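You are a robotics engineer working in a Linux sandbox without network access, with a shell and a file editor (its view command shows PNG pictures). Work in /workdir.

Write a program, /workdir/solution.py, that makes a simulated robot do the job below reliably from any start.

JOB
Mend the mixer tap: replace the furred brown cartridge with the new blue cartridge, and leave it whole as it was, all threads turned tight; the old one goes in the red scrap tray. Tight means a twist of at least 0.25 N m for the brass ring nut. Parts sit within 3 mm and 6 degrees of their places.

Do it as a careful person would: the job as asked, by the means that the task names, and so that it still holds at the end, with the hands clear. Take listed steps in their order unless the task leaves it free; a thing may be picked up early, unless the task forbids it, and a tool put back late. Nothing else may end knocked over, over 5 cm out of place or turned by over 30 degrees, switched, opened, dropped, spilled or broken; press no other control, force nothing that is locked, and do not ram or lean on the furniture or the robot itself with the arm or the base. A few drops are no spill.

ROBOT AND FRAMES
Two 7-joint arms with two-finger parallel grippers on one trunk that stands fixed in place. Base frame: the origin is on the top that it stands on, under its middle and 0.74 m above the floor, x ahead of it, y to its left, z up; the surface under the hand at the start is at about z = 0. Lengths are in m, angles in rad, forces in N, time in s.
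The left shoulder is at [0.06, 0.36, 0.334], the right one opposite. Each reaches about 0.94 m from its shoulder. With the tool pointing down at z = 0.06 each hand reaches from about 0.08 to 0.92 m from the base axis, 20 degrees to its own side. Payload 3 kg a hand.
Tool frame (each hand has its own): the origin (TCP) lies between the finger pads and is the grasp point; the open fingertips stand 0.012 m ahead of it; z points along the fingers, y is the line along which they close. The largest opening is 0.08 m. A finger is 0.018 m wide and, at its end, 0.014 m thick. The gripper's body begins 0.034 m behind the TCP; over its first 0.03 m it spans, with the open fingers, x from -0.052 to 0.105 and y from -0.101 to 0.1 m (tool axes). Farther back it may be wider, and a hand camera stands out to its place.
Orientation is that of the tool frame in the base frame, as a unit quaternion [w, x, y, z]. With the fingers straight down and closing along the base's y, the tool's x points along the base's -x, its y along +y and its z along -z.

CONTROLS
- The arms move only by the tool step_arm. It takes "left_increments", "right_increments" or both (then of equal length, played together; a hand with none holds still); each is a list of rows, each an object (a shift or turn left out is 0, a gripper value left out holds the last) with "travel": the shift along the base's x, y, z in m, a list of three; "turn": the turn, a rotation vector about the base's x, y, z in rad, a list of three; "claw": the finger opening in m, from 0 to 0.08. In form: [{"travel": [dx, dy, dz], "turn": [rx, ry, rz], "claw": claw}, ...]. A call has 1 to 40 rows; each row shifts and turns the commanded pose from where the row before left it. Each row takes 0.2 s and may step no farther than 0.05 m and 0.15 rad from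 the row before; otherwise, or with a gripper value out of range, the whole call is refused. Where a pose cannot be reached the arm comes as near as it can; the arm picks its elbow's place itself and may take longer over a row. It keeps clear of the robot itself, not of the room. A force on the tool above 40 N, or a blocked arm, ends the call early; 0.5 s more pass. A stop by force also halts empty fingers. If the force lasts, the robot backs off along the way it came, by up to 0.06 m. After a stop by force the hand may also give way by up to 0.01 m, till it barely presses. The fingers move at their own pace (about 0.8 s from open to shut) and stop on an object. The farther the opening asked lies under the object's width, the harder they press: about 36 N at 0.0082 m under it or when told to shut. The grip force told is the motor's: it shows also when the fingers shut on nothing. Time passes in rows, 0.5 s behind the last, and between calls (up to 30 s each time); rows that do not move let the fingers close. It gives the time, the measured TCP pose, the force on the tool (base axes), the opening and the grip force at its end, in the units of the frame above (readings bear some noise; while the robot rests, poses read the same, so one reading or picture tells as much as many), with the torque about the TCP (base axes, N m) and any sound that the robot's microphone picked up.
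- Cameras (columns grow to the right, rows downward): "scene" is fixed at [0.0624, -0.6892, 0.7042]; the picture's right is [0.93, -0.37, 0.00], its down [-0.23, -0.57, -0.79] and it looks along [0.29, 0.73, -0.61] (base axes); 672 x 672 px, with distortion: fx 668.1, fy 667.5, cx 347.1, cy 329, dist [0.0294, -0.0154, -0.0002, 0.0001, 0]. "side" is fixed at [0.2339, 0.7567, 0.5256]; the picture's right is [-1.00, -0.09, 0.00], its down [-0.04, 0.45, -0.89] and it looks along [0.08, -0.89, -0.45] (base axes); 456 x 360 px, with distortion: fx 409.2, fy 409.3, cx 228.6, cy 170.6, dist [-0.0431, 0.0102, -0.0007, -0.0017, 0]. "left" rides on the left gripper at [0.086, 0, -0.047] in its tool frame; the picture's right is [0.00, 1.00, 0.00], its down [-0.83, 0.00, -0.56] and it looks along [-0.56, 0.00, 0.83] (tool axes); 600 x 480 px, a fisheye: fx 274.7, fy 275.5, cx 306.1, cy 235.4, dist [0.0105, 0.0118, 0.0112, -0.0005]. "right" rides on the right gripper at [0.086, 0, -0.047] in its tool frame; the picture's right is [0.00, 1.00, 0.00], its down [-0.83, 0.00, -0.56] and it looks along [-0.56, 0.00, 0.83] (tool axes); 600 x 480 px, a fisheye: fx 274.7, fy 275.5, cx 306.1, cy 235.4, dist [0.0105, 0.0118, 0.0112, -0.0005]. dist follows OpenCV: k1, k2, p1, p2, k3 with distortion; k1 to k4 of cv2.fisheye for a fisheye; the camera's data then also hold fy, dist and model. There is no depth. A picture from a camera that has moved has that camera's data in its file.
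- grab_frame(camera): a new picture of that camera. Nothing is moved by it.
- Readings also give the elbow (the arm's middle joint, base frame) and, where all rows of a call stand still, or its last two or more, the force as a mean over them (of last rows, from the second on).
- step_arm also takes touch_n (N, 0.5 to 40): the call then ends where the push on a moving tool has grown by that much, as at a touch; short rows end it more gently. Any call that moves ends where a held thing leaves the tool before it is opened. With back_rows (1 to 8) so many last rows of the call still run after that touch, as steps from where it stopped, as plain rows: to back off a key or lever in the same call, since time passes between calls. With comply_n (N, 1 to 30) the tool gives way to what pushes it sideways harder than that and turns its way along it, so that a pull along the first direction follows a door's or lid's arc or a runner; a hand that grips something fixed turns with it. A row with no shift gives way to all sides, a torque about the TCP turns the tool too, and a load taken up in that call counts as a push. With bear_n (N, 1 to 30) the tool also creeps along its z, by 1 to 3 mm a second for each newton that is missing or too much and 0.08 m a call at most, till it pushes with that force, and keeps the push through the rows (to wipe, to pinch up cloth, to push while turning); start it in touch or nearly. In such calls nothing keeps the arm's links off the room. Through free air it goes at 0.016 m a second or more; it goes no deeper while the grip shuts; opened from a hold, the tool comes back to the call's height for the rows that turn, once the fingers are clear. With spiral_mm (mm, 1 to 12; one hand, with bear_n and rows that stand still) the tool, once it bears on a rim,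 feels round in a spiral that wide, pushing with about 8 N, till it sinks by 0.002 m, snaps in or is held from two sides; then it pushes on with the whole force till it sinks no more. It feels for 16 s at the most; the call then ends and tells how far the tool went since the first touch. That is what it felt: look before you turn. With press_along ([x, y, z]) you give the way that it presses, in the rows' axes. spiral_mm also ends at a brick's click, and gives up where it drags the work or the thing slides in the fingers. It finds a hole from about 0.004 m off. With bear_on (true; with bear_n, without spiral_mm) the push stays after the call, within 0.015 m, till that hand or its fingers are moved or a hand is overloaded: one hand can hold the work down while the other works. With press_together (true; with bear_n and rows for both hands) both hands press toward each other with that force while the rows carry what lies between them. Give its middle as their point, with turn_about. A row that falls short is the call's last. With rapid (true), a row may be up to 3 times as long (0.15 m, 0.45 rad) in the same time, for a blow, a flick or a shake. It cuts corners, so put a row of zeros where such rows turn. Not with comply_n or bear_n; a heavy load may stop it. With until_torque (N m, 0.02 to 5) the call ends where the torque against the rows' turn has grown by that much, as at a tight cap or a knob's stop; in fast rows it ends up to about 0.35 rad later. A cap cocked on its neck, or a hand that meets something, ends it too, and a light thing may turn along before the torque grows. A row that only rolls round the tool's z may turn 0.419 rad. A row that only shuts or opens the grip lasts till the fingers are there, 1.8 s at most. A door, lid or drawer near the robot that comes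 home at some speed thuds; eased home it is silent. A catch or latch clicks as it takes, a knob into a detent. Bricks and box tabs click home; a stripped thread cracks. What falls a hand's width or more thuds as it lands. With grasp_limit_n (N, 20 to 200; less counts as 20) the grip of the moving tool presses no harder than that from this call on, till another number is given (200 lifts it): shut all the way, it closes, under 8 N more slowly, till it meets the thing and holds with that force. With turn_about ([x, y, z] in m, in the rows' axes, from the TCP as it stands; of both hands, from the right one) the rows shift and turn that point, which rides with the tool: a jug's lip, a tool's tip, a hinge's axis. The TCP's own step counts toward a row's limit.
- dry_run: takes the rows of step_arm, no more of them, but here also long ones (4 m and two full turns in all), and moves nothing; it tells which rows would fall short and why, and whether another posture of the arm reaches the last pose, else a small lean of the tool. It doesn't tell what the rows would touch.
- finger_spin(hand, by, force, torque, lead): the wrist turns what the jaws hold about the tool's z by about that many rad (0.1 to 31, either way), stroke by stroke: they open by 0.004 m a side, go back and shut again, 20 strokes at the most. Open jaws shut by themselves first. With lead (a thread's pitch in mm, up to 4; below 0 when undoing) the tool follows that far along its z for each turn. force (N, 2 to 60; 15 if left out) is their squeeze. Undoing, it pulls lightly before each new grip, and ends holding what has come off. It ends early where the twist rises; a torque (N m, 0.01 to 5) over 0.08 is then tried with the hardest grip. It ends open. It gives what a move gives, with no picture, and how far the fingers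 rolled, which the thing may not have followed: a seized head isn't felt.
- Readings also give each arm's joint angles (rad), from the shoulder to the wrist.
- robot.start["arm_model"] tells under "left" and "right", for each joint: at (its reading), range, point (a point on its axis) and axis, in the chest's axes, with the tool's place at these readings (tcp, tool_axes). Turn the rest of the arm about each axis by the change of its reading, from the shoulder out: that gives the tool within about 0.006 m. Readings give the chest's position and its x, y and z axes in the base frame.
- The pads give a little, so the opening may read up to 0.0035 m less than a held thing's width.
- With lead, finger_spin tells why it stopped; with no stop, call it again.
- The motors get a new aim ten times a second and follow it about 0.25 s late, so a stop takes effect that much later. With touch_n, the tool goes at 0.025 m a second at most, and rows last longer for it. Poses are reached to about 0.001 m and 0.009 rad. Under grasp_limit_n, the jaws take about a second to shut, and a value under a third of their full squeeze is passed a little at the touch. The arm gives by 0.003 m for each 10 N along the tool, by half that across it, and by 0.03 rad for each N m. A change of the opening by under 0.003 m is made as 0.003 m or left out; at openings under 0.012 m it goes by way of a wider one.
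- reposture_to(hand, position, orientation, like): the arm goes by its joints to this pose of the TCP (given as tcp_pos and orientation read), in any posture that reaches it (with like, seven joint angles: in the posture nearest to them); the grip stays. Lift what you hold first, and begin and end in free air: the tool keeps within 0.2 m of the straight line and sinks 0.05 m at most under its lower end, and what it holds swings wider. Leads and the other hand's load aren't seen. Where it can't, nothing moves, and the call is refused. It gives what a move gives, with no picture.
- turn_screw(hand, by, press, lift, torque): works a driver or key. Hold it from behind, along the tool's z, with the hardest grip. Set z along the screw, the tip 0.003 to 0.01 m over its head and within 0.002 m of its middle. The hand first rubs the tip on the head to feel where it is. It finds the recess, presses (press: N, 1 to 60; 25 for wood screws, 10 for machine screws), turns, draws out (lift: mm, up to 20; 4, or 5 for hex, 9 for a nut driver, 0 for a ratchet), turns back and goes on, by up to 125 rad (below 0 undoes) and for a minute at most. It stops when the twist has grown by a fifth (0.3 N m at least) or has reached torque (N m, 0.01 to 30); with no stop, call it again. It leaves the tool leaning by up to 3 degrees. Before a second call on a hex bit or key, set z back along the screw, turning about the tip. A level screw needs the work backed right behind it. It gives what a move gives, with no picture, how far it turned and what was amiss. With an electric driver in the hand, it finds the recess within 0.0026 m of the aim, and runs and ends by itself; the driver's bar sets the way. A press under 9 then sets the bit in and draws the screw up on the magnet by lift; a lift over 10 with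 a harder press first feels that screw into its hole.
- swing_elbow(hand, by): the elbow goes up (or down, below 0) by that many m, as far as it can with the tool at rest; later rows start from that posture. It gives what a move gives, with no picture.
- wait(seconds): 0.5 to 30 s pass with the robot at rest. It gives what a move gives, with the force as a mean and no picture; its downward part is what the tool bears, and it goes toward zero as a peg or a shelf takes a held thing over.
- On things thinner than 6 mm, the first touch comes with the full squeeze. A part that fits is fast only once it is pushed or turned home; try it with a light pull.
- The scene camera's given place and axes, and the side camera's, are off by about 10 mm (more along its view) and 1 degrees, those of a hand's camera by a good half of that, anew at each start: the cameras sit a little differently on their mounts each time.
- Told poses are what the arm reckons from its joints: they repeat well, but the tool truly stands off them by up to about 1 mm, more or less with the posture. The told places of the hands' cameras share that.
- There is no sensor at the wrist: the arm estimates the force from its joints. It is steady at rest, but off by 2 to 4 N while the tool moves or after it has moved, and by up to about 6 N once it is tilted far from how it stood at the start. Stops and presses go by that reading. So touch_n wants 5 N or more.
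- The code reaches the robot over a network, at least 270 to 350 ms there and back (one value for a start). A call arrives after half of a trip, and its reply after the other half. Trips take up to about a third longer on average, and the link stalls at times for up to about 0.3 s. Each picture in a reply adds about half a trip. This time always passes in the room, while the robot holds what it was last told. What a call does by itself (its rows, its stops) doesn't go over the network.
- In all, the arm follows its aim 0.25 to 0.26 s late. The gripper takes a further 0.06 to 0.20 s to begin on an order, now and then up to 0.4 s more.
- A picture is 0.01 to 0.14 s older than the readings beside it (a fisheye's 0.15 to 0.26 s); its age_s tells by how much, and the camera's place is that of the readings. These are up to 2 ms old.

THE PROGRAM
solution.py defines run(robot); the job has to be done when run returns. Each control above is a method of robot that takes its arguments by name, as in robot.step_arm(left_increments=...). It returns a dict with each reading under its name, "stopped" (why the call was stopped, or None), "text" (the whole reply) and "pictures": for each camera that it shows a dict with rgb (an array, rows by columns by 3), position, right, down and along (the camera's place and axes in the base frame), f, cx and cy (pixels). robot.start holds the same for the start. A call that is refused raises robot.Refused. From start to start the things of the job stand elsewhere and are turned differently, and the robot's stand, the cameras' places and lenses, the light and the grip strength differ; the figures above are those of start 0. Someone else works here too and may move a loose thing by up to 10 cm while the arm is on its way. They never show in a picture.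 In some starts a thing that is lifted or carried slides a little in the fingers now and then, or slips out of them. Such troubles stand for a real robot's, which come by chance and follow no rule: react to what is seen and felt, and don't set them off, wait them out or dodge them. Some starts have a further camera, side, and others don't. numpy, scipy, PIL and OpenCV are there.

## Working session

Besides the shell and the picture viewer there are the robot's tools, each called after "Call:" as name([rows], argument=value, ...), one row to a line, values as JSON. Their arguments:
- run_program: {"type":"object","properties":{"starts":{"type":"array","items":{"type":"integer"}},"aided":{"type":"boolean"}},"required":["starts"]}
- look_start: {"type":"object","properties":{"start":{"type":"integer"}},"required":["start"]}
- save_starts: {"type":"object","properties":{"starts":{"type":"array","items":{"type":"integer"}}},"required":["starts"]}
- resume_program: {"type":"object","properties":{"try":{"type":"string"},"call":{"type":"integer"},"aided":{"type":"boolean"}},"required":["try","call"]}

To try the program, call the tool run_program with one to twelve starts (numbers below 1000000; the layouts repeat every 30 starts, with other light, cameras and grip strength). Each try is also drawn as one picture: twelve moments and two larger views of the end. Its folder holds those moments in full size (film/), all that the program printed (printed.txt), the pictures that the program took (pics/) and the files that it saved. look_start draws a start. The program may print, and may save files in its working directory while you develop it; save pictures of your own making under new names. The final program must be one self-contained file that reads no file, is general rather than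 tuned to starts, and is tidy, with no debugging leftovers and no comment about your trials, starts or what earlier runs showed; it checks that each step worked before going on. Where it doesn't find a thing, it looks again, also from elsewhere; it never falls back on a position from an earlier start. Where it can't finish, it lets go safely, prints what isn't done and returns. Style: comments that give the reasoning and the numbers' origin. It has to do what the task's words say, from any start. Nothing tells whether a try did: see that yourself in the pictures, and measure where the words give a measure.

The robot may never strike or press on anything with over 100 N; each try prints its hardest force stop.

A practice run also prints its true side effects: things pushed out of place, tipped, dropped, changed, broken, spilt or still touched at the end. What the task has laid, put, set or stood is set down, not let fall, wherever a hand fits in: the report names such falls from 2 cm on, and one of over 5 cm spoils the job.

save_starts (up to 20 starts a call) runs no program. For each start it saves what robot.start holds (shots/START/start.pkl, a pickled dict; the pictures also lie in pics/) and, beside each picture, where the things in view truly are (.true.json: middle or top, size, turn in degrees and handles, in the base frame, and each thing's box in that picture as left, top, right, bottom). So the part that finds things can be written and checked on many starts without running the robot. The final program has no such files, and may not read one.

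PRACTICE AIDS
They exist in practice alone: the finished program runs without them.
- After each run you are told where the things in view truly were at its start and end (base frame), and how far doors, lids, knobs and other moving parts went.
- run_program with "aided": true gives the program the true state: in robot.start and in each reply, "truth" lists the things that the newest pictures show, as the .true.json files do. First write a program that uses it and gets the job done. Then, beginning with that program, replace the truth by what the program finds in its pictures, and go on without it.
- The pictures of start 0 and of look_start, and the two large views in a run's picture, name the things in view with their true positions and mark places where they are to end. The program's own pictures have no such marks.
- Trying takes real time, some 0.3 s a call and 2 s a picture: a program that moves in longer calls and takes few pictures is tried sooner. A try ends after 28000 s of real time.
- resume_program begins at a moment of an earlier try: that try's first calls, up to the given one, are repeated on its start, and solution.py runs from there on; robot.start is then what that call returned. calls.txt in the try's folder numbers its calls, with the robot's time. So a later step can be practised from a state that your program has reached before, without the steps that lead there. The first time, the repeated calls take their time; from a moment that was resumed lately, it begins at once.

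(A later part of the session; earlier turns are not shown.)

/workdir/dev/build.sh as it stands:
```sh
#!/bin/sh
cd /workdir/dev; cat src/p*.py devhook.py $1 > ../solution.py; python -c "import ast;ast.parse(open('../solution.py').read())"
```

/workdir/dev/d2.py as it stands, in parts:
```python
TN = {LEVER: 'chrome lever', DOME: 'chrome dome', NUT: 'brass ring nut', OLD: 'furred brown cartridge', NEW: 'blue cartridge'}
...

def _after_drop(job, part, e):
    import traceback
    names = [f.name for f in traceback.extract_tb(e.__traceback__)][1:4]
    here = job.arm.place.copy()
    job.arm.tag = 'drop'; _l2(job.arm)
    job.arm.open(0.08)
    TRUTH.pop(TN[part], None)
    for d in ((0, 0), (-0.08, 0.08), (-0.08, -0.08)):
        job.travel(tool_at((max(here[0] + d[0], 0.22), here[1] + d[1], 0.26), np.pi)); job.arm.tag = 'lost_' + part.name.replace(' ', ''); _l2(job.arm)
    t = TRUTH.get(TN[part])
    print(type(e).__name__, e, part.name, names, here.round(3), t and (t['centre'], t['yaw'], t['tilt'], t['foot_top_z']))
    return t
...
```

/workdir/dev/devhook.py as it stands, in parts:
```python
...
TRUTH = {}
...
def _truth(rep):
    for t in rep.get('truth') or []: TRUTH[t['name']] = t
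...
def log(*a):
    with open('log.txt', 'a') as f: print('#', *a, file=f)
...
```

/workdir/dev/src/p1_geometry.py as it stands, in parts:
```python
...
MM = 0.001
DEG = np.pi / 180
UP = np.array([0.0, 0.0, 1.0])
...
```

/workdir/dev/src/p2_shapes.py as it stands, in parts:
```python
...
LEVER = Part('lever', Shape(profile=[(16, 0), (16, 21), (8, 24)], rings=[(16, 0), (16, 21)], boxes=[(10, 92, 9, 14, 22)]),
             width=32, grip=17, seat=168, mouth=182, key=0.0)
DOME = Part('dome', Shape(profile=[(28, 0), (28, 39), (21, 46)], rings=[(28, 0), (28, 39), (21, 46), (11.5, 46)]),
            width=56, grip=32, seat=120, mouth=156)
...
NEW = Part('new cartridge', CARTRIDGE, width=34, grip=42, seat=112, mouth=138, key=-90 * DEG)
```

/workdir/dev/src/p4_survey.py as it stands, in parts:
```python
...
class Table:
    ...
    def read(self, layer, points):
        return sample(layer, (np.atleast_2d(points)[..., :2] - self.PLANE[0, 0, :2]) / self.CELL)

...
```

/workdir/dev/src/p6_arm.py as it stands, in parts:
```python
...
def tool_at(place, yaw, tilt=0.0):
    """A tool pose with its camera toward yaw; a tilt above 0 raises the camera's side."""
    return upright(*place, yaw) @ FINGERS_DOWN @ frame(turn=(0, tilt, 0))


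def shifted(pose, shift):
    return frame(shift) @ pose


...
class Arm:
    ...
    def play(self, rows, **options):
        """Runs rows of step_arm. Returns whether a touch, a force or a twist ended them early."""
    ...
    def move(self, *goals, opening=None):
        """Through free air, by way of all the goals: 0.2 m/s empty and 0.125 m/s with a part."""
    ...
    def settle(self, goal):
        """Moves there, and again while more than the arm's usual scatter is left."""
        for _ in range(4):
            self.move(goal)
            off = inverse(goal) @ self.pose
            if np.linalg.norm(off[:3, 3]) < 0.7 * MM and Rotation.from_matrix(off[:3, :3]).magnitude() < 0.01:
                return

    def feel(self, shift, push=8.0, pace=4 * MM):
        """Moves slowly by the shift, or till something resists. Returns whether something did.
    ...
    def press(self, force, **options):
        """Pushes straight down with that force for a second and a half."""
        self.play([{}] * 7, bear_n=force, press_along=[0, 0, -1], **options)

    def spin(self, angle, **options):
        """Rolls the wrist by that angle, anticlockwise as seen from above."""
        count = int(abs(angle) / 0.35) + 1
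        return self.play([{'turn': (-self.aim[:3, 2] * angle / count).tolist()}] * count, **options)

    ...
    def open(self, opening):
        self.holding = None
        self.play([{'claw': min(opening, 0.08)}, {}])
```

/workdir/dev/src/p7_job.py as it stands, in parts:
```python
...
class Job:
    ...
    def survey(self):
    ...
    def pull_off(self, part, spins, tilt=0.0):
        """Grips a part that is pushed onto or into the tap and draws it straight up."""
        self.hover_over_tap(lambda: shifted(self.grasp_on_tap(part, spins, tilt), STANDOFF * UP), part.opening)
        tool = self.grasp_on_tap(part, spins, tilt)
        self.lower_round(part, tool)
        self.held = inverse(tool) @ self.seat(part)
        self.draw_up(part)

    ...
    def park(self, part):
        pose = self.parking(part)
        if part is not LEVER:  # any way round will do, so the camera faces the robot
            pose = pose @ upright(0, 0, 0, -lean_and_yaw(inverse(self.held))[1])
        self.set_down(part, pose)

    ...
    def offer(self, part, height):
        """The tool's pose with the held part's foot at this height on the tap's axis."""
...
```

View /tmp/a.png

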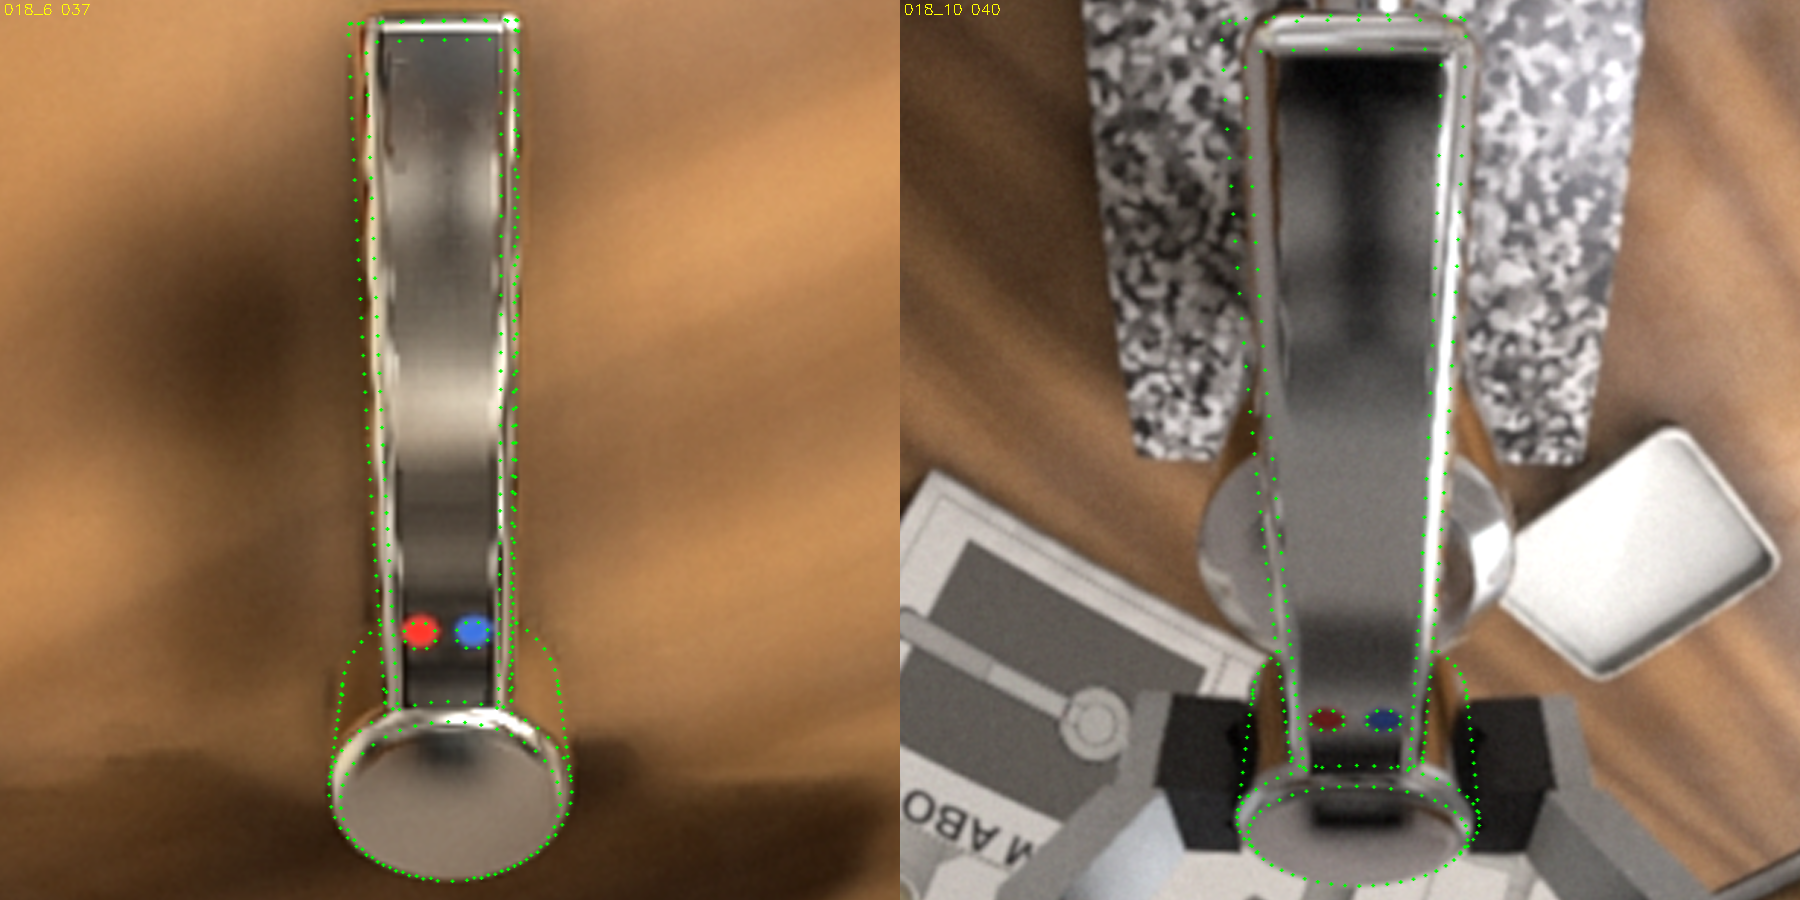

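```bash
cd /workdir/dev; python - <<'E'
s=open('d2.py').read()
base=s[:s.index('def _after_drop')]
open('dbase.py','w').write(base)
open('d3.py','w').write(base+'''
def tr(job, part, keep=False):
    rep = job.arm.robot.grab_frame(camera='right'); _truth(rep); return TRUTH[TN[part]]
def run(robot):
    job = Job(robot); arm = job.arm; rng = np.random.default_rng(int(1e4 * arm.place[0]))
    try:
        job.survey(); job.lying[NEW] = job.spot(NEW, None)
        out = []
        for k in range(6):
            job.pull_off(LEVER, (0, np.pi))
            arm.settle(job.offer(LEVER, LEVER.mouth + 0.003)); arm.sounds = ''
            arm.feel(-(LEVER.mouth - LEVER.seat + 0.006) * UP, pace=2.5 * MM)
            if k % 2 == 0 or (arm.pose @ job.held)[2, 3] - LEVER.seat > 0.004: arm.press(25 if k % 2 == 0 else 12)
            a = arm.sounds; arm.sounds = ''
            arm.open(LEVER.opening); arm.move(shifted(arm.aim, 0.028 * UP)); b = arm.sounds; arm.sounds = ''
            t1 = tr(job, LEVER)['tilt']
            arm.play([{'claw': 0.0}, {}]); arm.feel(-0.015 * UP, pace=2.5 * MM); z0 = arm.place[2]; arm.press(25); z1 = arm.place[2]
            arm.move(shifted(arm.aim, 0.03 * UP)); arm.open(0.054)
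            t = tr(job, LEVER)
            out.append('%s/%s/%d>%s/%d %.1f %.1f' % (a[7:], b[7:], t1, arm.sounds[7:], t['tilt'], z0 * 1000 - 200, z1 * 1000 - 200))
        print(' | '.join(out))
        job.pull_off(LEVER, (0, np.pi)); job.park(LEVER)
        job.pull_off(DOME, np.arange(-90, 270, 30) * DEG); job.park(DOME)
        stuck = []
        for k in range(30):
            c = np.array(tr(job, DOME)['centre']) if k == 0 else np.array(t['centre'])
            tool = tool_at((c[0] + rng.normal() * 0.001, c[1] + rng.normal() * 0.001, DOME.grip), np.pi + rng.uniform(-.3, .3))
            arm.move(tool)
            limit = (200, 20)[k % 2]
            arm.play([{'claw': 0.0}, {}, {}], grasp_limit_n=limit); w = arm.opening
            arm.move(shifted(arm.aim, 0.015 * UP)); arm.move(shifted(arm.aim, -0.0152 * UP))
            arm.open(DOME.opening); arm.move(shifted(arm.aim, 0.012 * UP))
            t = tr(job, DOME)
            if t['centre'][2] > 0.026:
                res = [limit, w]
                for name in ('wait', 'push', 'regrip', 'twist'):
                    if name == 'wait': arm.play([{}] * 10)
                    else:
                        arm.move(shifted(arm.aim, -0.012 * UP))
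                        if name == 'push': arm.move(shifted(arm.aim, -0.006 * UP)); arm.move(shifted(arm.aim, 0.006 * UP))
                        if name == 'regrip': arm.play([{'claw': 0.0}, {}, {}], grasp_limit_n=20); arm.open(DOME.opening)
                        if name == 'twist': arm.spin(0.5); arm.spin(-0.5)
                        arm.move(shifted(arm.aim, 0.012 * UP))
                    t = tr(job, DOME); res.append((name, t['centre'][2]))
                    if t['centre'][2] < 0.026: break
                stuck.append(res)
        print('stuck', stuck)
    except Trouble as e:
        import traceback
        print('TROUBLE', e, [f.name for f in traceback.extract_tb(e.__traceback__)], job.arm.place, out)
''')
E
./build.sh d3.py
```

```text
(no output)
```

Call:
run_program(starts=[1,2,4,7,32,34], aided=true)

```text
start 1: the program ran to its end; ended at 422 s after 284 calls; force stops 2, the hardest at 40 N; side effects: tap dome is still touched; picture: runs/019_start1/film.png
truly, at the start (base frame, m): spare mixer tap middle [0.379, -0.044, 0.069], turned -81.0 degrees; blue cartridge middle [0.346, 0.225, 0.039], turned -90.0 degrees; chrome dome middle [0.37, 0.01, 0.143], turned -81.0 degrees; chrome lever middle [0.376, -0.027, 0.18], turned -81.0 degrees; tap scrap top [0.389, -0.286, 0.004], turned -84.0 degrees; mixer tap leaflet middle [0.622, 0.225, 0.133], turned -88.0 degrees; red scrap tray middle [0.389, -0.286, 0.013], turned -84.0 degrees
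truly, at the end (base frame, m): spare mixer tap middle [0.379, -0.044, 0.069], turned -81.0 degrees; blue cartridge middle [0.346, 0.225, 0.039], turned -90.0 degrees; brass ring nut middle [0.37, 0.01, 0.142], turned -81.0 degrees; chrome dome middle [0.539, -0.291, 0.023], turned -89.0 degrees; chrome lever middle [0.58, -0.144, 0.008], turned -123.0 degrees; furred brown cartridge middle [0.368, 0.01, 0.147], turned -81.0 degrees; tap scrap top [0.389, -0.286, 0.004], turned -84.0 degrees; red scrap tray middle [0.389, -0.286, 0.013], turned -84.0 degrees; folded teal t-shirt middle [0.183, 0.771, 0.03], turned -89.0 degrees; folded teal t-shirt middle [0.189, 0.776, 0.01], turned -91.0 degrees
snap//0>/0 4.6 4.5 | //0>snap/0 5.8 4.6 | snap//0>/0 4.7 4.6 | //0>snap/0 5.8 4.5 | snap//0>/0 4.7 4.6 | //0>snap/0 5.9 4.6
TROUBLE the hand met something on its way ['run', 'move'] [ 0.5404 -0.2919  0.0321] ['snap//0>/0 4.6 4.5', '//0>snap/0 5.8 4.6', 'snap//0>/0 4.7 4.6', '//0>snap/0 5.8 4.5', 'snap//0>/0 4.7 4.6', '//0>snap/0 5.9 4.6']

start 2: the program ran to its end; ended at 78 s after 46 calls; force stops 0; side effects: none; picture: runs/019_start2/film.png
truly, at the start (base frame, m): spare mixer tap middle [0.3, 0.083, 0.069], turned -123.0 degrees; blue cartridge middle [0.346, 0.325, 0.039], turned -90.0 degrees; chrome dome middle [0.33, 0.129, 0.143], turned -123.0 degrees; chrome lever middle [0.309, 0.097, 0.18], turned -123.0 degrees; tap scrap top [0.373, -0.157, 0.004], turned -74.0 degrees; mixer tap leaflet middle [0.578, 0.217, 0.133], turned -86.0 degrees; white spares tray middle [0.348, 0.325, 0.007], turned -90.0 degrees
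truly, at the end (base frame, m): spare mixer tap middle [0.3, 0.083, 0.069], turned -123.0 degrees; blue cartridge middle [0.346, 0.325, 0.039], turned -90.0 degrees; chrome dome middle [0.33, 0.129, 0.143], turned -123.0 degrees; chrome lever middle [0.309, 0.097, 0.18], turned -123.0 degrees; tap scrap top [0.373, -0.157, 0.004], turned -74.0 degrees; mixer tap leaflet middle [0.578, 0.217, 0.133], turned -86.0 degrees; white spares tray middle [0.348, 0.325, 0.007], turned -90.0 degrees; red scrap tray middle [0.373, -0.157, 0.013], turned -74.0 degrees; folded teal t-shirt middle [0.183, 0.871, 0.03], turned -89.0 degrees; folded teal t-shirt middle [0.189, 0.876, 0.01], turned -91.0 degrees
TROUBLE the hand met something on its way ['run', 'move'] [0.3295 0.1291 0.2165] []

start 4: the program ran to its end; ended at 420 s after 300 calls; force stops 1, the hardest at 40 N; side effects: tap dome is still touched; picture: runs/019_start4/film.png
truly, at the start (base frame, m): spare mixer tap middle [0.38, 0.012, 0.069], turned -79.0 degrees; blue cartridge middle [0.346, 0.225, 0.039], turned -90.0 degrees; chrome dome middle [0.37, 0.066, 0.143], turned -79.0 degrees; chrome lever middle [0.377, 0.028, 0.18], turned -79.0 degrees; tap scrap top [0.362, -0.266, 0.004], turned -96.0 degrees; mixer tap leaflet middle [0.613, 0.21, 0.133], turned -85.0 degrees; white spares tray middle [0.348, 0.225, 0.007], turned -90.0 degrees; red scrap tray middle [0.362, -0.266, 0.013], turned -96.0 degrees
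truly, at the end (base frame, m): spare mixer tap middle [0.38, 0.012, 0.069], turned -79.0 degrees; blue cartridge middle [0.346, 0.225, 0.039], turned -90.0 degrees; chrome dome middle [0.509, -0.331, 0.023], turned -86.0 degrees; chrome lever middle [0.58, -0.199, 0.008], turned -180.0 degrees; tap scrap top [0.362, -0.266, 0.004], turned -96.0 degrees; red scrap tray middle [0.362, -0.266, 0.013], turned -96.0 degrees; folded teal t-shirt middle [0.183, 0.771, 0.03], turned -89.0 degrees; folded teal t-shirt middle [0.189, 0.776, 0.01], turned -91.0 degrees
snap//0>/0 4.8 4.8 | //0>snap/0 5.9 4.7 | snap//0>/0 4.7 4.6 | //0>snap/0 5.9 4.8 | snap//0>/0 4.7 4.6 | //0>snap/0 6.0 5.6
TROUBLE the hand met something on its way ['run', 'move'] [ 0.5088 -0.3312  0.0323] ['snap//0>/0 4.8 4.8', '//0>snap/0 5.9 4.7', 'snap//0>/0 4.7 4.6', '//0>snap/0 5.9 4.8', 'snap//0>/0 4.7 4.6', '//0>snap/0 6.0 5.6']

start 7: the program ran to its end; ended at 651 s after 474 calls; force stops 1, the hardest at 40 N; side effects: tap dome is still touched; picture: runs/019_start7/film.png
truly, at the start (base frame, m): spare mixer tap middle [0.302, -0.021, 0.069], turned -80.0 degrees; blue cartridge middle [0.346, 0.225, 0.039], turned -90.0 degrees; chrome dome middle [0.293, 0.033, 0.143], turned -80.0 degrees; chrome lever middle [0.3, -0.005, 0.18], turned -80.0 degrees; tap scrap top [0.331, -0.267, 0.004], turned -90.0 degrees; mixer tap leaflet middle [0.609, 0.216, 0.133], turned -86.0 degrees; white spares tray middle [0.348, 0.225, 0.007], turned -90.0 degrees
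truly, at the end (base frame, m): spare mixer tap middle [0.302, -0.021, 0.069], turned -80.0 degrees; blue cartridge middle [0.346, 0.225, 0.039], turned -90.0 degrees; chrome dome middle [0.474, -0.278, 0.023], turned -80.0 degrees; chrome lever middle [0.54, -0.129, 0.008], turned 179.0 degrees; tap scrap top [0.331, -0.267, 0.004], turned -90.0 degrees; red scrap tray middle [0.331, -0.267, 0.013], turned -90.0 degrees; folded teal t-shirt middle [0.183, 0.771, 0.03], turned -89.0 degrees; folded teal t-shirt middle [0.189, 0.776, 0.01], turned -91.0 degrees
snap//0>/0 4.3 4.2 | //0>snap/0 5.8 4.7 | snap//0>/0 4.7 4.6 | //0>snap/0 5.7 4.4 | /snap/0>/0 4.6 4.5 | //0>snap/0 5.8 4.5
TROUBLE the hand met something on its way ['run', 'move'] [ 0.4733 -0.2783  0.032 ] ['snap//0>/0 4.3 4.2', '//0>snap/0 5.8 4.7', 'snap//0>/0 4.7 4.6', '//0>snap/0 5.7 4.4', '/snap/0>/0 4.6 4.5', '//0>snap/0 5.8 4.5']

start 32: the program ran to its end; ended at 620 s after 429 calls; force stops 1, the hardest at 40 N; side effects: tap dome is still touched; picture: runs/019_start32/film.png
truly, at the start (base frame, m): spare mixer tap middle [0.3, 0.084, 0.069], turned -123.0 degrees; blue cartridge middle [0.346, 0.325, 0.039], turned -90.0 degrees; chrome dome middle [0.33, 0.13, 0.143], turned -123.0 degrees; chrome lever middle [0.309, 0.098, 0.18], turned -123.0 degrees; tap scrap top [0.374, -0.157, 0.004], turned -74.0 degrees; red scrap tray middle [0.374, -0.157, 0.013], turned -74.0 degrees; mixer tap leaflet middle [0.578, 0.217, 0.133], turned -86.0 degrees
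truly, at the end (base frame, m): spare mixer tap middle [0.3, 0.084, 0.069], turned -123.0 degrees; blue cartridge middle [0.346, 0.325, 0.039], turned -90.0 degrees; brass ring nut middle [0.33, 0.13, 0.142], turned -123.0 degrees; chrome dome middle [0.522, -0.323, 0.023], turned -132.0 degrees; chrome lever middle [0.571, -0.121, 0.008], turned -179.0 degrees; tap scrap top [0.374, -0.157, 0.004], turned -74.0 degrees; red scrap tray middle [0.374, -0.157, 0.013], turned -74.0 degrees; folded teal t-shirt middle [0.183, 0.871, 0.03], turned -89.0 degrees; folded teal t-shirt middle [0.189, 0.877, 0.01], turned -91.0 degrees
snap//0>pop/0 0.9 0.8 | //0>snap/0 5.5 4.3 | snap//0>pop/0 0.8 -0.3 | //0>snap/0 5.4 4.2 | snap//0>/0 4.3 4.2 | //0>snap/0 5.5 4.2
TROUBLE the hand met something on its way ['run', 'move'] [ 0.5211 -0.3227  0.0317] ['snap//0>pop/0 0.9 0.8', '//0>snap/0 5.5 4.3', 'snap//0>pop/0 0.8 -0.3', '//0>snap/0 5.4 4.2', 'snap//0>/0 4.3 4.2', '//0>snap/0 5.5 4.2']

start 34: the program ran to its end; ended at 576 s after 427 calls; force stops 2, the hardest at 40 N; side effects: none; picture: runs/019_start34/film.png
truly, at the start (base frame, m): spare mixer tap middle [0.38, 0.012, 0.069], turned -79.0 degrees; blue cartridge middle [0.346, 0.225, 0.039], turned -90.0 degrees; chrome dome middle [0.37, 0.066, 0.143], turned -79.0 degrees; chrome lever middle [0.377, 0.028, 0.18], turned -79.0 degrees; tap scrap top [0.362, -0.266, 0.004], turned -96.0 degrees; mixer tap leaflet middle [0.613, 0.21, 0.133], turned -85.0 degrees
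truly, at the end (base frame, m): spare mixer tap middle [0.38, 0.012, 0.069], turned -79.0 degrees; blue cartridge middle [0.346, 0.225, 0.039], turned -90.0 degrees; brass ring nut middle [0.37, 0.066, 0.142], turned -79.0 degrees; chrome dome middle [0.512, -0.32, 0.023], turned -89.0 degrees; chrome lever middle [0.58, -0.201, 0.008], turned -179.0 degrees; furred brown cartridge middle [0.368, 0.065, 0.147], turned -79.0 degrees; tap scrap top [0.362, -0.266, 0.004], turned -96.0 degrees; red scrap tray middle [0.362, -0.266, 0.013], turned -96.0 degrees; folded teal t-shirt middle [0.183, 0.771, 0.03], turned -89.0 degrees; folded teal t-shirt middle [0.189, 0.776, 0.01], turned -91.0 degrees
snap//0>/0 5.2 5.2 | //0>snap/0 6.2 5.1 | snap//0>/0 5.1 5.1 | //0>snap/0 6.2 5.1 | snap//0>pop/0 1.7 -2.9 | //0>snap/0 6.4 5.1
stuck [[20, 0.0563, ('wait', 0.035), ('push', 0.023)], [20, 0.0565, ('wait', 0.034), ('push', 0.035), ('regrip', 0.023)]]
```

```bash
cd /workdir/runs; for s in 1 4 7 32; do echo == $s; tail -9 019_start$s/log.txt | cut -c1-190; done; echo == 2; tail -4 019_start2/log.txt | cut -c1-250; echo == 32; grep -n -B7 -A3 "w=0.000.*pop" 019_start32/log.txt | head -14 | cut -c1-200; for s in 1 4 7 32 34; do grep -o "w=0.05[5-7][0-9] g=[0-9]*" 019_start$s/log.txt | uniq | awk '{printf "%s/%s ", substr($1,6), substr($2,3)}' | cut -c1-900; echo; done
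```

```text
== 1
[410.9] r p=[ 0.5422 -0.2989  0.0319] yaw=-173.5 lean=[-0.1 -0.2] F=[-1.9 -0.9 -1.1] Tz=0.09 w=0.0563 g=18 j7=0.05 stops so far: 1, the hardest at 40 N
[412.1] r p=[ 0.5421 -0.2993  0.0469] yaw=-173.5 lean=[-0.1 -0.2] F=[ 1.1  0.1 -0.9] Tz=-0.07 w=0.0563 g=18 j7=0.04 stops so far: 1, the hardest at 40 N
[413.1] r p=[ 0.542  -0.2995  0.0319] yaw=-173.5 lean=[ 0.  -0.2] F=[-1.3  1.1  0.3] Tz=0.07 w=0.0563 g=18 j7=0.04 stops so far: 1, the hardest at 40 N
[414.6] r p=[ 0.542  -0.2994  0.032 ] yaw=-173.5 lean=[ 0.  -0.2] F=[-1.9  0.9 -0.5] Tz=0.05 w=0.0783 g=0 j7=0.04 stops so far: 1, the hardest at 40 N
[415.7] r p=[ 0.5424 -0.2992  0.0434] yaw=-173.5 lean=[-0.1 -0.2] F=[-1.2 -1.4 -0.3] Tz=-0.07 w=0.0783 g=0 j7=0.04 stops so far: 1, the hardest at 40 N
[417.9] r p=[ 0.5409 -0.2916  0.032 ] yaw=167.5 lean=[-0.  -0.1] F=[-0.8 -1.1 -1.6] Tz=0.10 w=0.0783 g=0 j7=0.33 stops so far: 1, the hardest at 40 N
[419.7] r p=[ 0.5409 -0.2918  0.032 ] yaw=167.3 lean=[ 0.1 -0.1] F=[-0.6 -0.7 -1.6] Tz=0.25 w=0.0560 g=37 j7=0.33 stops so far: 1, the hardest at 40 N
[420.8] r p=[ 0.5412 -0.2914  0.047 ] yaw=167.3 lean=[-0.  -0.1] F=[-1.  -1.2 -0.8] Tz=-0.12 w=0.0560 g=37 j7=0.33 stops so far: 1, the hardest at 40 N
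[422.1] r p=[ 0.5404 -0.2919  0.0321] yaw=167.3 lean=[ 0.1 -0.1] F=[-1.   0.6 -0.5] Tz=0.11 w=0.0560 g=37 j7=0.33 stops so far: 2, the hardest at 40 N | stopped in row 1 (right hand): the fo
== 4
[409.7] r p=[ 0.5089 -0.3321  0.032 ] yaw=168.7 lean=[-0.  -0.1] F=[ 1.1 -0.7  1.6] Tz=0.09 w=0.0562 g=18 j7=0.19 
[410.7] r p=[ 0.5081 -0.3322  0.0472] yaw=168.7 lean=[-0. -0.] F=[ 0.   1.  -0.4] Tz=-0.13 w=0.0562 g=18 j7=0.20 
[411.8] r p=[ 0.5087 -0.3321  0.0322] yaw=168.7 lean=[-0.  -0.1] F=[-1.2  0.1  0.5] Tz=-0.02 w=0.0562 g=18 j7=0.19 
[413.2] r p=[ 0.5086 -0.3321  0.0321] yaw=168.7 lean=[-0.  -0.1] F=[-1.2  0.1  0.9] Tz=-0.01 w=0.0783 g=0 j7=0.19 
[414.2] r p=[ 0.5081 -0.3323  0.0438] yaw=168.7 lean=[-0.  -0.1] F=[-0.2 -1.7 -1.1] Tz=-0.03 w=0.0783 g=0 j7=0.20 
[415.9] r p=[ 0.509  -0.3305  0.032 ] yaw=176.6 lean=[ 0.3 -0. ] F=[-0.8  0.2  1.3] Tz=0.04 w=0.0783 g=0 j7=0.07 
[417.7] r p=[ 0.5088 -0.3309  0.0322] yaw=176.4 lean=[ 0.1 -0. ] F=[0.4 0.4 0.5] Tz=0.11 w=0.0562 g=36 j7=0.08 
[418.7] r p=[ 0.5089 -0.3313  0.0462] yaw=176.6 lean=[ 0.1 -0. ] F=[ 0.7  0.6 -0.3] Tz=-0.18 w=0.0562 g=35 j7=0.08 
[420.1] r p=[ 0.5088 -0.3312  0.0323] yaw=176.6 lean=[ 0.1 -0. ] F=[-1.3 -0.4  0.6] Tz=0.05 w=0.0562 g=36 j7=0.08 stops so far: 1, the hardest at 40 N | stopped in row 1 (right hand): the fo
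== 7
[640.0] r p=[ 0.4705 -0.2664  0.0318] yaw=-170.1 lean=[-0.4  0.1] F=[-1.2 -2.1  1. ] Tz=-0.04 w=0.0560 g=18 j7=0.12 
[641.1] r p=[ 0.4704 -0.2664  0.0471] yaw=-170.1 lean=[-0.2 -0. ] F=[-0.6 -1.3 -0.4] Tz=-0.25 w=0.0560 g=19 j7=0.11 
[642.2] r p=[ 0.4702 -0.2662  0.0318] yaw=-170.1 lean=[-0.4  0.1] F=[-0.7 -0.6  1.6] Tz=-0.16 w=0.0560 g=19 j7=0.12 
[643.9] r p=[ 0.4702 -0.2663  0.0318] yaw=-170.1 lean=[-0.4  0.1] F=[-0.8 -1.9 -0.9] Tz=-0.17 w=0.0778 g=0 j7=0.12 
[645.0] r p=[ 0.4697 -0.2665  0.0441] yaw=-170.1 lean=[-0.2 -0. ] F=[-2.2 -1.9 -1.7] Tz=0.06 w=0.0778 g=0 j7=0.11 
[646.6] r p=[ 0.4729 -0.278   0.0319] yaw=-164.1 lean=[ 0.1 -0.2] F=[ 0.6 -2.6  1. ] Tz=-0.06 w=0.0778 g=0 j7=-0.01 
[648.4] r p=[ 0.4728 -0.278   0.032 ] yaw=-164.1 lean=[ 0.1 -0.2] F=[ 0.6 -2.2  1. ] Tz=-0.06 w=0.0560 g=37 j7=-0.01 
[649.5] r p=[ 0.4738 -0.2785  0.0472] yaw=-164.1 lean=[ 0.1 -0.2] F=[-1.2 -1.5 -1.4] Tz=-0.14 w=0.0560 g=37 j7=-0.02 
[650.9] r p=[ 0.4733 -0.2783  0.032 ] yaw=-164.3 lean=[0.1 0. ] F=[ 0.5 -3.3  1. ] Tz=-0.07 w=0.0560 g=37 j7=-0.01 stops so far: 1, the hardest at 40 N | stopped in row 1 (right hand): the f
== 32
[609.4] r p=[ 0.5243 -0.31    0.0317] yaw=171.1 lean=[-0.  -0.1] F=[0.9 1.8 2.2] Tz=-0.01 w=0.0561 g=18 j7=0.04 
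[610.5] r p=[ 0.5243 -0.3094  0.0464] yaw=171.1 lean=[-0.1  0. ] F=[ 0.1  0.8 -2. ] Tz=-0.07 w=0.0561 g=18 j7=0.06 
[611.6] r p=[ 0.525  -0.31    0.0319] yaw=171.1 lean=[-0.  -0.1] F=[-0.1  0.3  1.9] Tz=0.09 w=0.0561 g=17 j7=0.02 
[613.1] r p=[ 0.5248 -0.3099  0.0318] yaw=171.1 lean=[-0.  -0.1] F=[-0.2  0.5  1.4] Tz=0.09 w=0.0781 g=0 j7=0.02 
[614.1] r p=[ 0.5246 -0.3103  0.0443] yaw=171.1 lean=[-0.  -0.1] F=[ 0.6  1.3 -1.9] Tz=-0.16 w=0.0781 g=0 j7=0.04 
[615.8] r p=[ 0.5221 -0.3216  0.0316] yaw=176.7 lean=[-0.  -0.1] F=[ 0.9 -1.1 -0.8] Tz=-0.07 w=0.0781 g=0 j7=-0.09 
[617.8] r p=[ 0.5219 -0.3222  0.032 ] yaw=176.7 lean=[-0. -0.] F=[1.1 0.5 0. ] Tz=0.00 w=0.0559 g=44 j7=-0.09 
[618.9] r p=[ 0.5223 -0.3223  0.0468] yaw=176.7 lean=[-0. -0.] F=[ 1.1  1.5 -1.6] Tz=-0.21 w=0.0559 g=44 j7=-0.07 
[620.3] r p=[ 0.5211 -0.3227  0.0317] yaw=176.6 lean=[0.  0.2] F=[ 0.6  0.7 -2.5] Tz=0.05 w=0.0559 g=44 j7=-0.09 stops so far: 1, the hardest at 40 N | stopped in row 1 (right hand): the for
== 2
[73.1] r p=[0.3298 0.1298 0.2026] yaw=-122.8 lean=[-0.3 -0.2] F=[-0.4  0.   0.1] Tz=0.05 w=0.0306 g=35 j7=0.13 stopped in row 3 (right hand): the force on the tool changed by as much as was asked; the commanded pose now lies on the row's line, as far
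[74.6] r p=[0.3298 0.1298 0.2026] yaw=-122.8 lean=[-0.3 -0.2] F=[ 0.6 -1.3  0.5] Tz=-0.06 w=0.0306 g=35 j7=0.13 stopped in row 3 (right hand): the force on the tool changed by as much as was asked; the commanded pose now lies on the row's line, as fa
[77.0] r p=[0.3302 0.1302 0.1965] yaw=-122.8 lean=[ 0.2 -0.3] F=[-0.2 -6.7 22.1] Tz=0.01 w=0.0306 g=35 j7=0.14 heard: snap
[78.2] r p=[0.3295 0.1291 0.2165] yaw=-122.9 lean=[-0.1 -0.3] F=[ 0.8 -0.3  0.1] Tz=0.06 w=0.0007 g=0 j7=0.13 stopped in row 1 (right hand): the held thing left the tool; the commanded pose is now the measured one
== 32
557/37 557/38 557/37 563/37 560/17 560/18 563/37 563/18 557/37 563/18 563/19 557/37 563/18 563/19 565/19 560/37 563/18 560/37 

559/36 562/36 564/19 564/18 564/19 562/36 564/17 564/18 564/17 562/36 560/17 560/18 562/36 560/19 562/18 559/36 562/18 562/36 562/35 562/36 

557/37 560/37 560/38 560/37 563/18 566/18 566/19 560/37 560/36 563/19 563/18 566/19 557/37 563/19 563/18 563/37 563/36 563/37 563/18 560/19 560/18 560/19 557/37 563/18 557/37 560/18 563/19 557/37 566/18 566/19 557/37 560/18 563/37 563/36 563/37 560/17 560/18 560/17 560/37 560/18 560/37 560/18 560/19 560/37 560/38 560/37 566/18 566/19 566/18 563/37 560/37 560/36 560/18 563/37 560/18 560/19 560/37 

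560/44 559/44 559/43 559/44 559/43 559/44 560/18 560/17 561/44 561/18 557/44 561/18 563/18 557/44 557/43 564/18 561/44 564/18 564/17 559/44 564/17 564/18 566/18 559/44 561/17 561/18 561/44 560/44 561/43 564/18 561/45 561/44 560/17 560/18 559/43 559/44 559/43 566/17 561/44 561/43 561/44 564/18 564/17 564/18 559/44 563/18 564/18 561/44 561/43 563/18 564/18 559/44 557/44 561/18 561/17 559/44 

558/30 563/30 562/18 560/30 563/18 563/30 563/29 563/18 558/30 560/18 563/30 563/18 565/18 560/30 558/30 565/18 563/30 565/18 558/30 563/18 562/30 563/18 562/30 563/18 563/30 565/18 562/30 562/18 558/30 565/18 565/17 565/18 558/30 562/18 562/30 558/22 554/27 562/18 
```

```bash
cd /workdir/runs; tail -20 019_start2/log.txt | cut -c1-175; echo; sed -n 22,44p 019_start32/log.txt | cut -c1-175;  python - <<'E'
import re,numpy as np
for s in (1,4,7,32,34):
    L=[l for l in open(f'019_start{s}/log.txt') if l.startswith('[')]
    g=[]
    for a,b in zip(L,L[1:]):
        wa=float(re.search(r'w=(\S+)',a)[1]); wb=float(re.search(r'w=(\S+)',b)[1])
        p=np.array(re.search(r'p=\[(.*?)\]',b)[1].split(),float)
        if wa>.07 and .054<wb<.058 and p[2]<.05: g.append((p,wb,re.search(r'g=(\d+)',b)[1]))
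    print(s,' '.join('%d/%s:%s'%(round(a[1]*1e4)-500,a[2],'DRAG' if np.linalg.norm(b[0]-a[0])>.006 else '-') for a,b in zip(g,g[1:])))
E
```

```text
# truth {'name': 'blue cartridge', 'centre': [0.346, 0.325, 0.039], 'size': [0.035, 0.038, 0.07], 'yaw': -90.0, 'tilt': 0, 'foot_top_z': [0.004, 0.074]}
[42.6] r p=[0.357  0.0915 0.3096] yaw=36.4 lean=[-0.2  0.2] F=[-1.  -0.2 -1.3] Tz=0.06 w=0.0799 g=0 j7=-2.79 
[47.7] r p=[0.3295 0.1301 0.2349] yaw=-122.8 lean=[-0.   0.3] F=[ 0.5 -1.   0.6] Tz=0.01 w=0.0540 g=0 j7=0.12 
[49.5] r p=[0.3294 0.1304 0.2196] yaw=-122.8 lean=[-0.   0.3] F=[-0.5  0.3  2.3] Tz=-0.11 w=0.0540 g=0 j7=0.12 
[50.8] r p=[0.3295 0.1286 0.2195] yaw=-122.8 lean=[-0.   0.3] F=[-0.2  0.1  1.1] Tz=-0.01 w=0.0540 g=0 j7=0.12 
[51.9] r p=[0.3294 0.129  0.2194] yaw=-122.8 lean=[ 0.2 -0.1] F=[-0.3  0.4  0.4] Tz=0.17 w=0.0540 g=0 j7=0.13 
[54.6] r p=[0.3288 0.1292 0.1841] yaw=-122.8 lean=[ 0.2 -0.1] F=[-0.3  0.4  1.5] Tz=-0.03 w=0.0540 g=0 j7=0.13 
[56.5] r p=[0.3296 0.1289 0.1848] yaw=-122.8 lean=[ 0.2 -0.1] F=[ 1.7 -2.8  2.5] Tz=0.02 w=0.0313 g=35 j7=0.13 
[58.4] r p=[0.3292 0.1295 0.2041] yaw=-122.8 lean=[ 0.4 -0.2] F=[-0.6 -0.4 -1.9] Tz=-0.25 w=0.0313 g=35 j7=0.13 heard: pop
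[59.4] r p=[0.3292 0.1296 0.2019] yaw=-122.8 lean=[ 0.2 -0.1] F=[ 0.9 -0.7  0.6] Tz=-0.05 w=0.0313 g=35 j7=0.13 
[61.4] r p=[0.3294 0.1297 0.1962] yaw=-122.8 lean=[ 0.2 -0.1] F=[-0.7 -0.1  2.1] Tz=-0.01 w=0.0313 g=35 j7=0.13 stopped in row 5 (right hand): the force on the tool changed by
[62.9] r p=[0.3295 0.1296 0.1961] yaw=-122.8 lean=[ 0.2 -0.1] F=[-0.6 -1.4  2. ] Tz=-0.08 w=0.0313 g=35 j7=0.13 stopped in row 3 (right hand): the force on the tool changed by
[65.2] r p=[0.3297 0.1294 0.1854] yaw=-122.8 lean=[ 0.3 -0.3] F=[-5.  -9.5 23.3] Tz=-0.03 w=0.0313 g=35 j7=0.14 
[67.9] r p=[0.3296 0.1291 0.1856] yaw=-122.8 lean=[ 0.4 -0.2] F=[-0.1 -0.7  0.5] Tz=0.02 w=0.0544 g=0 j7=0.14 
[68.9] r p=[0.33   0.1298 0.2029] yaw=-122.8 lean=[-0.1 -0.3] F=[-0.5  0.6 -1.2] Tz=-0.02 w=0.0544 g=0 j7=0.13 
[71.6] r p=[0.3298 0.1298 0.2026] yaw=-122.8 lean=[-0.1 -0.2] F=[ 0.7  0.6 -0.3] Tz=0.01 w=0.0306 g=35 j7=0.13 
[73.1] r p=[0.3298 0.1298 0.2026] yaw=-122.8 lean=[-0.3 -0.2] F=[-0.4  0.   0.1] Tz=0.05 w=0.0306 g=35 j7=0.13 stopped in row 3 (right hand): the force on the tool changed by 
[74.6] r p=[0.3298 0.1298 0.2026] yaw=-122.8 lean=[-0.3 -0.2] F=[ 0.6 -1.3  0.5] Tz=-0.06 w=0.0306 g=35 j7=0.13 stopped in row 3 (right hand): the force on the tool changed by
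[77.0] r p=[0.3302 0.1302 0.1965] yaw=-122.8 lean=[ 0.2 -0.3] F=[-0.2 -6.7 22.1] Tz=0.01 w=0.0306 g=35 j7=0.14 heard: snap
[78.2] r p=[0.3295 0.1291 0.2165] yaw=-122.9 lean=[-0.1 -0.3] F=[ 0.8 -0.3  0.1] Tz=0.06 w=0.0007 g=0 j7=0.13 stopped in row 1 (right hand): the held thing left the tool; the 

[43.0] r p=[0.36   0.0861 0.3099] yaw=35.9 lean=[-0.1  0.1] F=[-1.4  0.9 -1. ] Tz=-0.18 w=0.0799 g=0 j7=-2.79 
[48.1] r p=[0.3285 0.1307 0.235 ] yaw=-122.4 lean=[-0.3  0.2] F=[-0.5  0.2  1.6] Tz=0.00 w=0.0540 g=0 j7=0.07 
[50.0] r p=[0.3284 0.1297 0.2201] yaw=-122.4 lean=[-0.2  0.4] F=[-1.7  2.  -0.4] Tz=-0.08 w=0.0540 g=0 j7=0.08 
[52.6] r p=[0.3285 0.1303 0.1845] yaw=-122.4 lean=[-0.2  0.4] F=[-1.4  0.8  1.4] Tz=0.13 w=0.0540 g=0 j7=0.07 
[54.5] r p=[0.3289 0.1298 0.1845] yaw=-122.4 lean=[0.2 0.1] F=[0.6 0.8 1.2] Tz=0.08 w=0.0312 g=44 j7=0.07 heard: pop
[56.4] r p=[0.3287 0.1299 0.2039] yaw=-122.3 lean=[0.2 0.1] F=[ 0.4  2.3 -2.8] Tz=-0.07 w=0.0312 g=44 j7=0.07 
[57.5] r p=[0.3289 0.1298 0.2017] yaw=-122.3 lean=[0.2 0.1] F=[ 0.9  1.6 -1.4] Tz=0.00 w=0.0312 g=45 j7=0.07 
[60.0] r p=[0.3293 0.1299 0.1861] yaw=-122.3 lean=[0.  0.2] F=[0.5 1.2 0.2] Tz=0.03 w=0.0312 g=44 j7=0.07 stopped in row 8 (right hand): the force on the tool changed by as mu
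[61.5] r p=[0.3292 0.1299 0.1861] yaw=-122.3 lean=[0.  0.2] F=[-0.3  0.4  0.5] Tz=-0.05 w=0.0312 g=44 j7=0.07 stopped in row 2 (right hand): the force on the tool changed by a
[63.8] r p=[0.3295 0.1295 0.1849] yaw=-122.4 lean=[ 0.4 -0. ] F=[ -3.6 -10.3  24. ] Tz=0.01 w=0.0312 g=44 j7=0.07 heard: snap
[65.9] r p=[0.3295 0.1294 0.1849] yaw=-122.4 lean=[ 0.6 -0.1] F=[-0.2  0.7  0. ] Tz=0.01 w=0.0542 g=0 j7=0.07 
[67.0] r p=[0.3284 0.1299 0.2009] yaw=-122.4 lean=[0.1 0.1] F=[ 0.  -0.3  0.2] Tz=0.00 w=0.0542 g=0 j7=0.07 
[69.3] r p=[0.3291 0.1298 0.2009] yaw=-122.5 lean=[0.1 0.1] F=[ 2.3 -0.4 -0.7] Tz=-0.13 w=0.0302 g=44 j7=0.07 
[70.8] r p=[0.3291 0.1298 0.2009] yaw=-122.5 lean=[0.1 0.1] F=[ 0.6  0.6 -0.4] Tz=-0.14 w=0.0302 g=44 j7=0.07 stopped in row 3 (right hand): the force on the tool changed by a
[72.3] r p=[0.3291 0.1298 0.2009] yaw=-122.5 lean=[0.1 0.1] F=[ 0.4  0.9 -0.5] Tz=-0.15 w=0.0302 g=44 j7=0.07 stopped in row 3 (right hand): the force on the tool changed by a
[74.6] r p=[0.3291 0.1298 0.2008] yaw=-122.5 lean=[0.3 0. ] F=[ -3.3 -10.   24.6] Tz=-0.12 w=0.0302 g=44 j7=0.07 
[75.7] r p=[0.328  0.1299 0.2179] yaw=-122.5 lean=[ 0.2 -0. ] F=[-0.4  1.2 -1.7] Tz=-0.11 w=0.0302 g=44 j7=0.07 heard: pop
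[77.2] r p=[0.3284 0.13   0.2182] yaw=-122.5 lean=[0.3 0. ] F=[ 0.2  1.1 -1. ] Tz=-0.08 w=0.0542 g=0 j7=0.07 
[78.9] r p=[0.3279 0.1296 0.2417] yaw=-122.5 lean=[0.3 0. ] F=[-0.9  1.6 -1.4] Tz=-0.09 w=0.0542 g=0 j7=0.07 
[80.2] r p=[0.329  0.1301 0.2295] yaw=-122.5 lean=[-0.2  0.1] F=[-1.1  0.8  1.4] Tz=-0.02 w=0.0542 g=0 j7=0.07 
[82.0] r p=[0.3291 0.129  0.217 ] yaw=-122.5 lean=[-0.2  0.1] F=[-0.5  0.1  1.2] Tz=0.07 w=0.0542 g=0 j7=0.07 
[83.1] r p=[0.3296 0.1292 0.2175] yaw=-122.5 lean=[-0.2  0.1] F=[0.  0.5 0.5] Tz=-0.12 w=0.0542 g=0 j7=0.07 
[84.2] r p=[0.3285 0.1292 0.2187] yaw=-122.5 lean=[ 0.3 -0.1] F=[-0.5 -0.5 -0.5] Tz=-0.18 w=0.0542 g=0 j7=0.07 
1 
4 
7 
32 
34 
```

```bash
cd /workdir/runs; python - <<'E'
import re,numpy as np
for s in (1,4,7,32,34):
    L=[l for l in open(f'019_start{s}/log.txt') if l.startswith('[')]
    g=[]
    for a,b in zip(L,L[1:]):
        wa=float(re.search(r' w=(\S+)',a)[1]); wb=float(re.search(r' w=(\S+)',b)[1])
        p=np.array(re.search(r'p=\[(.*?)\]',b)[1].split(),float)
        if wa>.07 and .054<wb<.058 and p[2]<.05: g.append((p,wb,re.search(r' g=(\d+)',b)[1]))
    print(s,' '.join('%d/%s:%s'%(round(a[1]*1e4)-500,a[2],'DRAG' if np.linalg.norm(b[0]-a[0])>.006 else '-') for a,b in zip(g,g[1:])))
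E
```

```text
1 63/37:- 60/17:- 63/37:- 63/18:- 57/37:DRAG 63/18:- 57/37:DRAG 63/18:- 60/37:- 63/18:DRAG
4 62/36:- 64/19:DRAG 62/36:- 64/17:- 64/17:- 62/36:- 60/17:- 62/36:- 60/19:DRAG 59/36:DRAG 62/18:-
7 60/37:- 63/18:DRAG 66/18:- 60/37:DRAG 63/19:- 57/37:- 63/19:DRAG 63/37:- 63/18:DRAG 60/19:- 57/37:- 63/18:- 57/37:- 60/18:- 57/37:- 66/18:- 57/37:- 60/18:- 63/37:- 60/17:DRAG 60/37:- 60/18:DRAG 60/37:- 60/18:DRAG 60/18:DRAG 60/37:- 66/18:- 63/37:DRAG 60/18:- 63/37:DRAG 60/18:DRAG
32 59/44:DRAG 60/18:DRAG 61/44:- 61/18:- 57/44:- 61/18:- 57/44:- 64/18:- 61/44:- 64/18:- 59/44:- 64/17:- 59/44:- 61/17:- 61/44:DRAG 64/18:- 61/45:- 60/17:DRAG 59/43:DRAG 66/17:- 61/44:- 64/18:- 59/44:- 63/18:DRAG 61/44:DRAG 63/18:- 59/44:- 61/18:DRAG
34 63/30:- 62/18:- 60/30:- 63/18:- 63/30:- 63/18:- 58/30:- 60/18:- 63/30:- 63/18:DRAG 60/30:DRAG 65/18:- 63/30:- 65/18:- 58/30:- 63/18:- 62/30:- 63/18:- 62/30:- 63/18:- 63/30:- 65/18:- 62/30:DRAG 62/18:- 58/30:- 65/18:- 65/18:- 58/30:- 62/18:- 62/30:-
```

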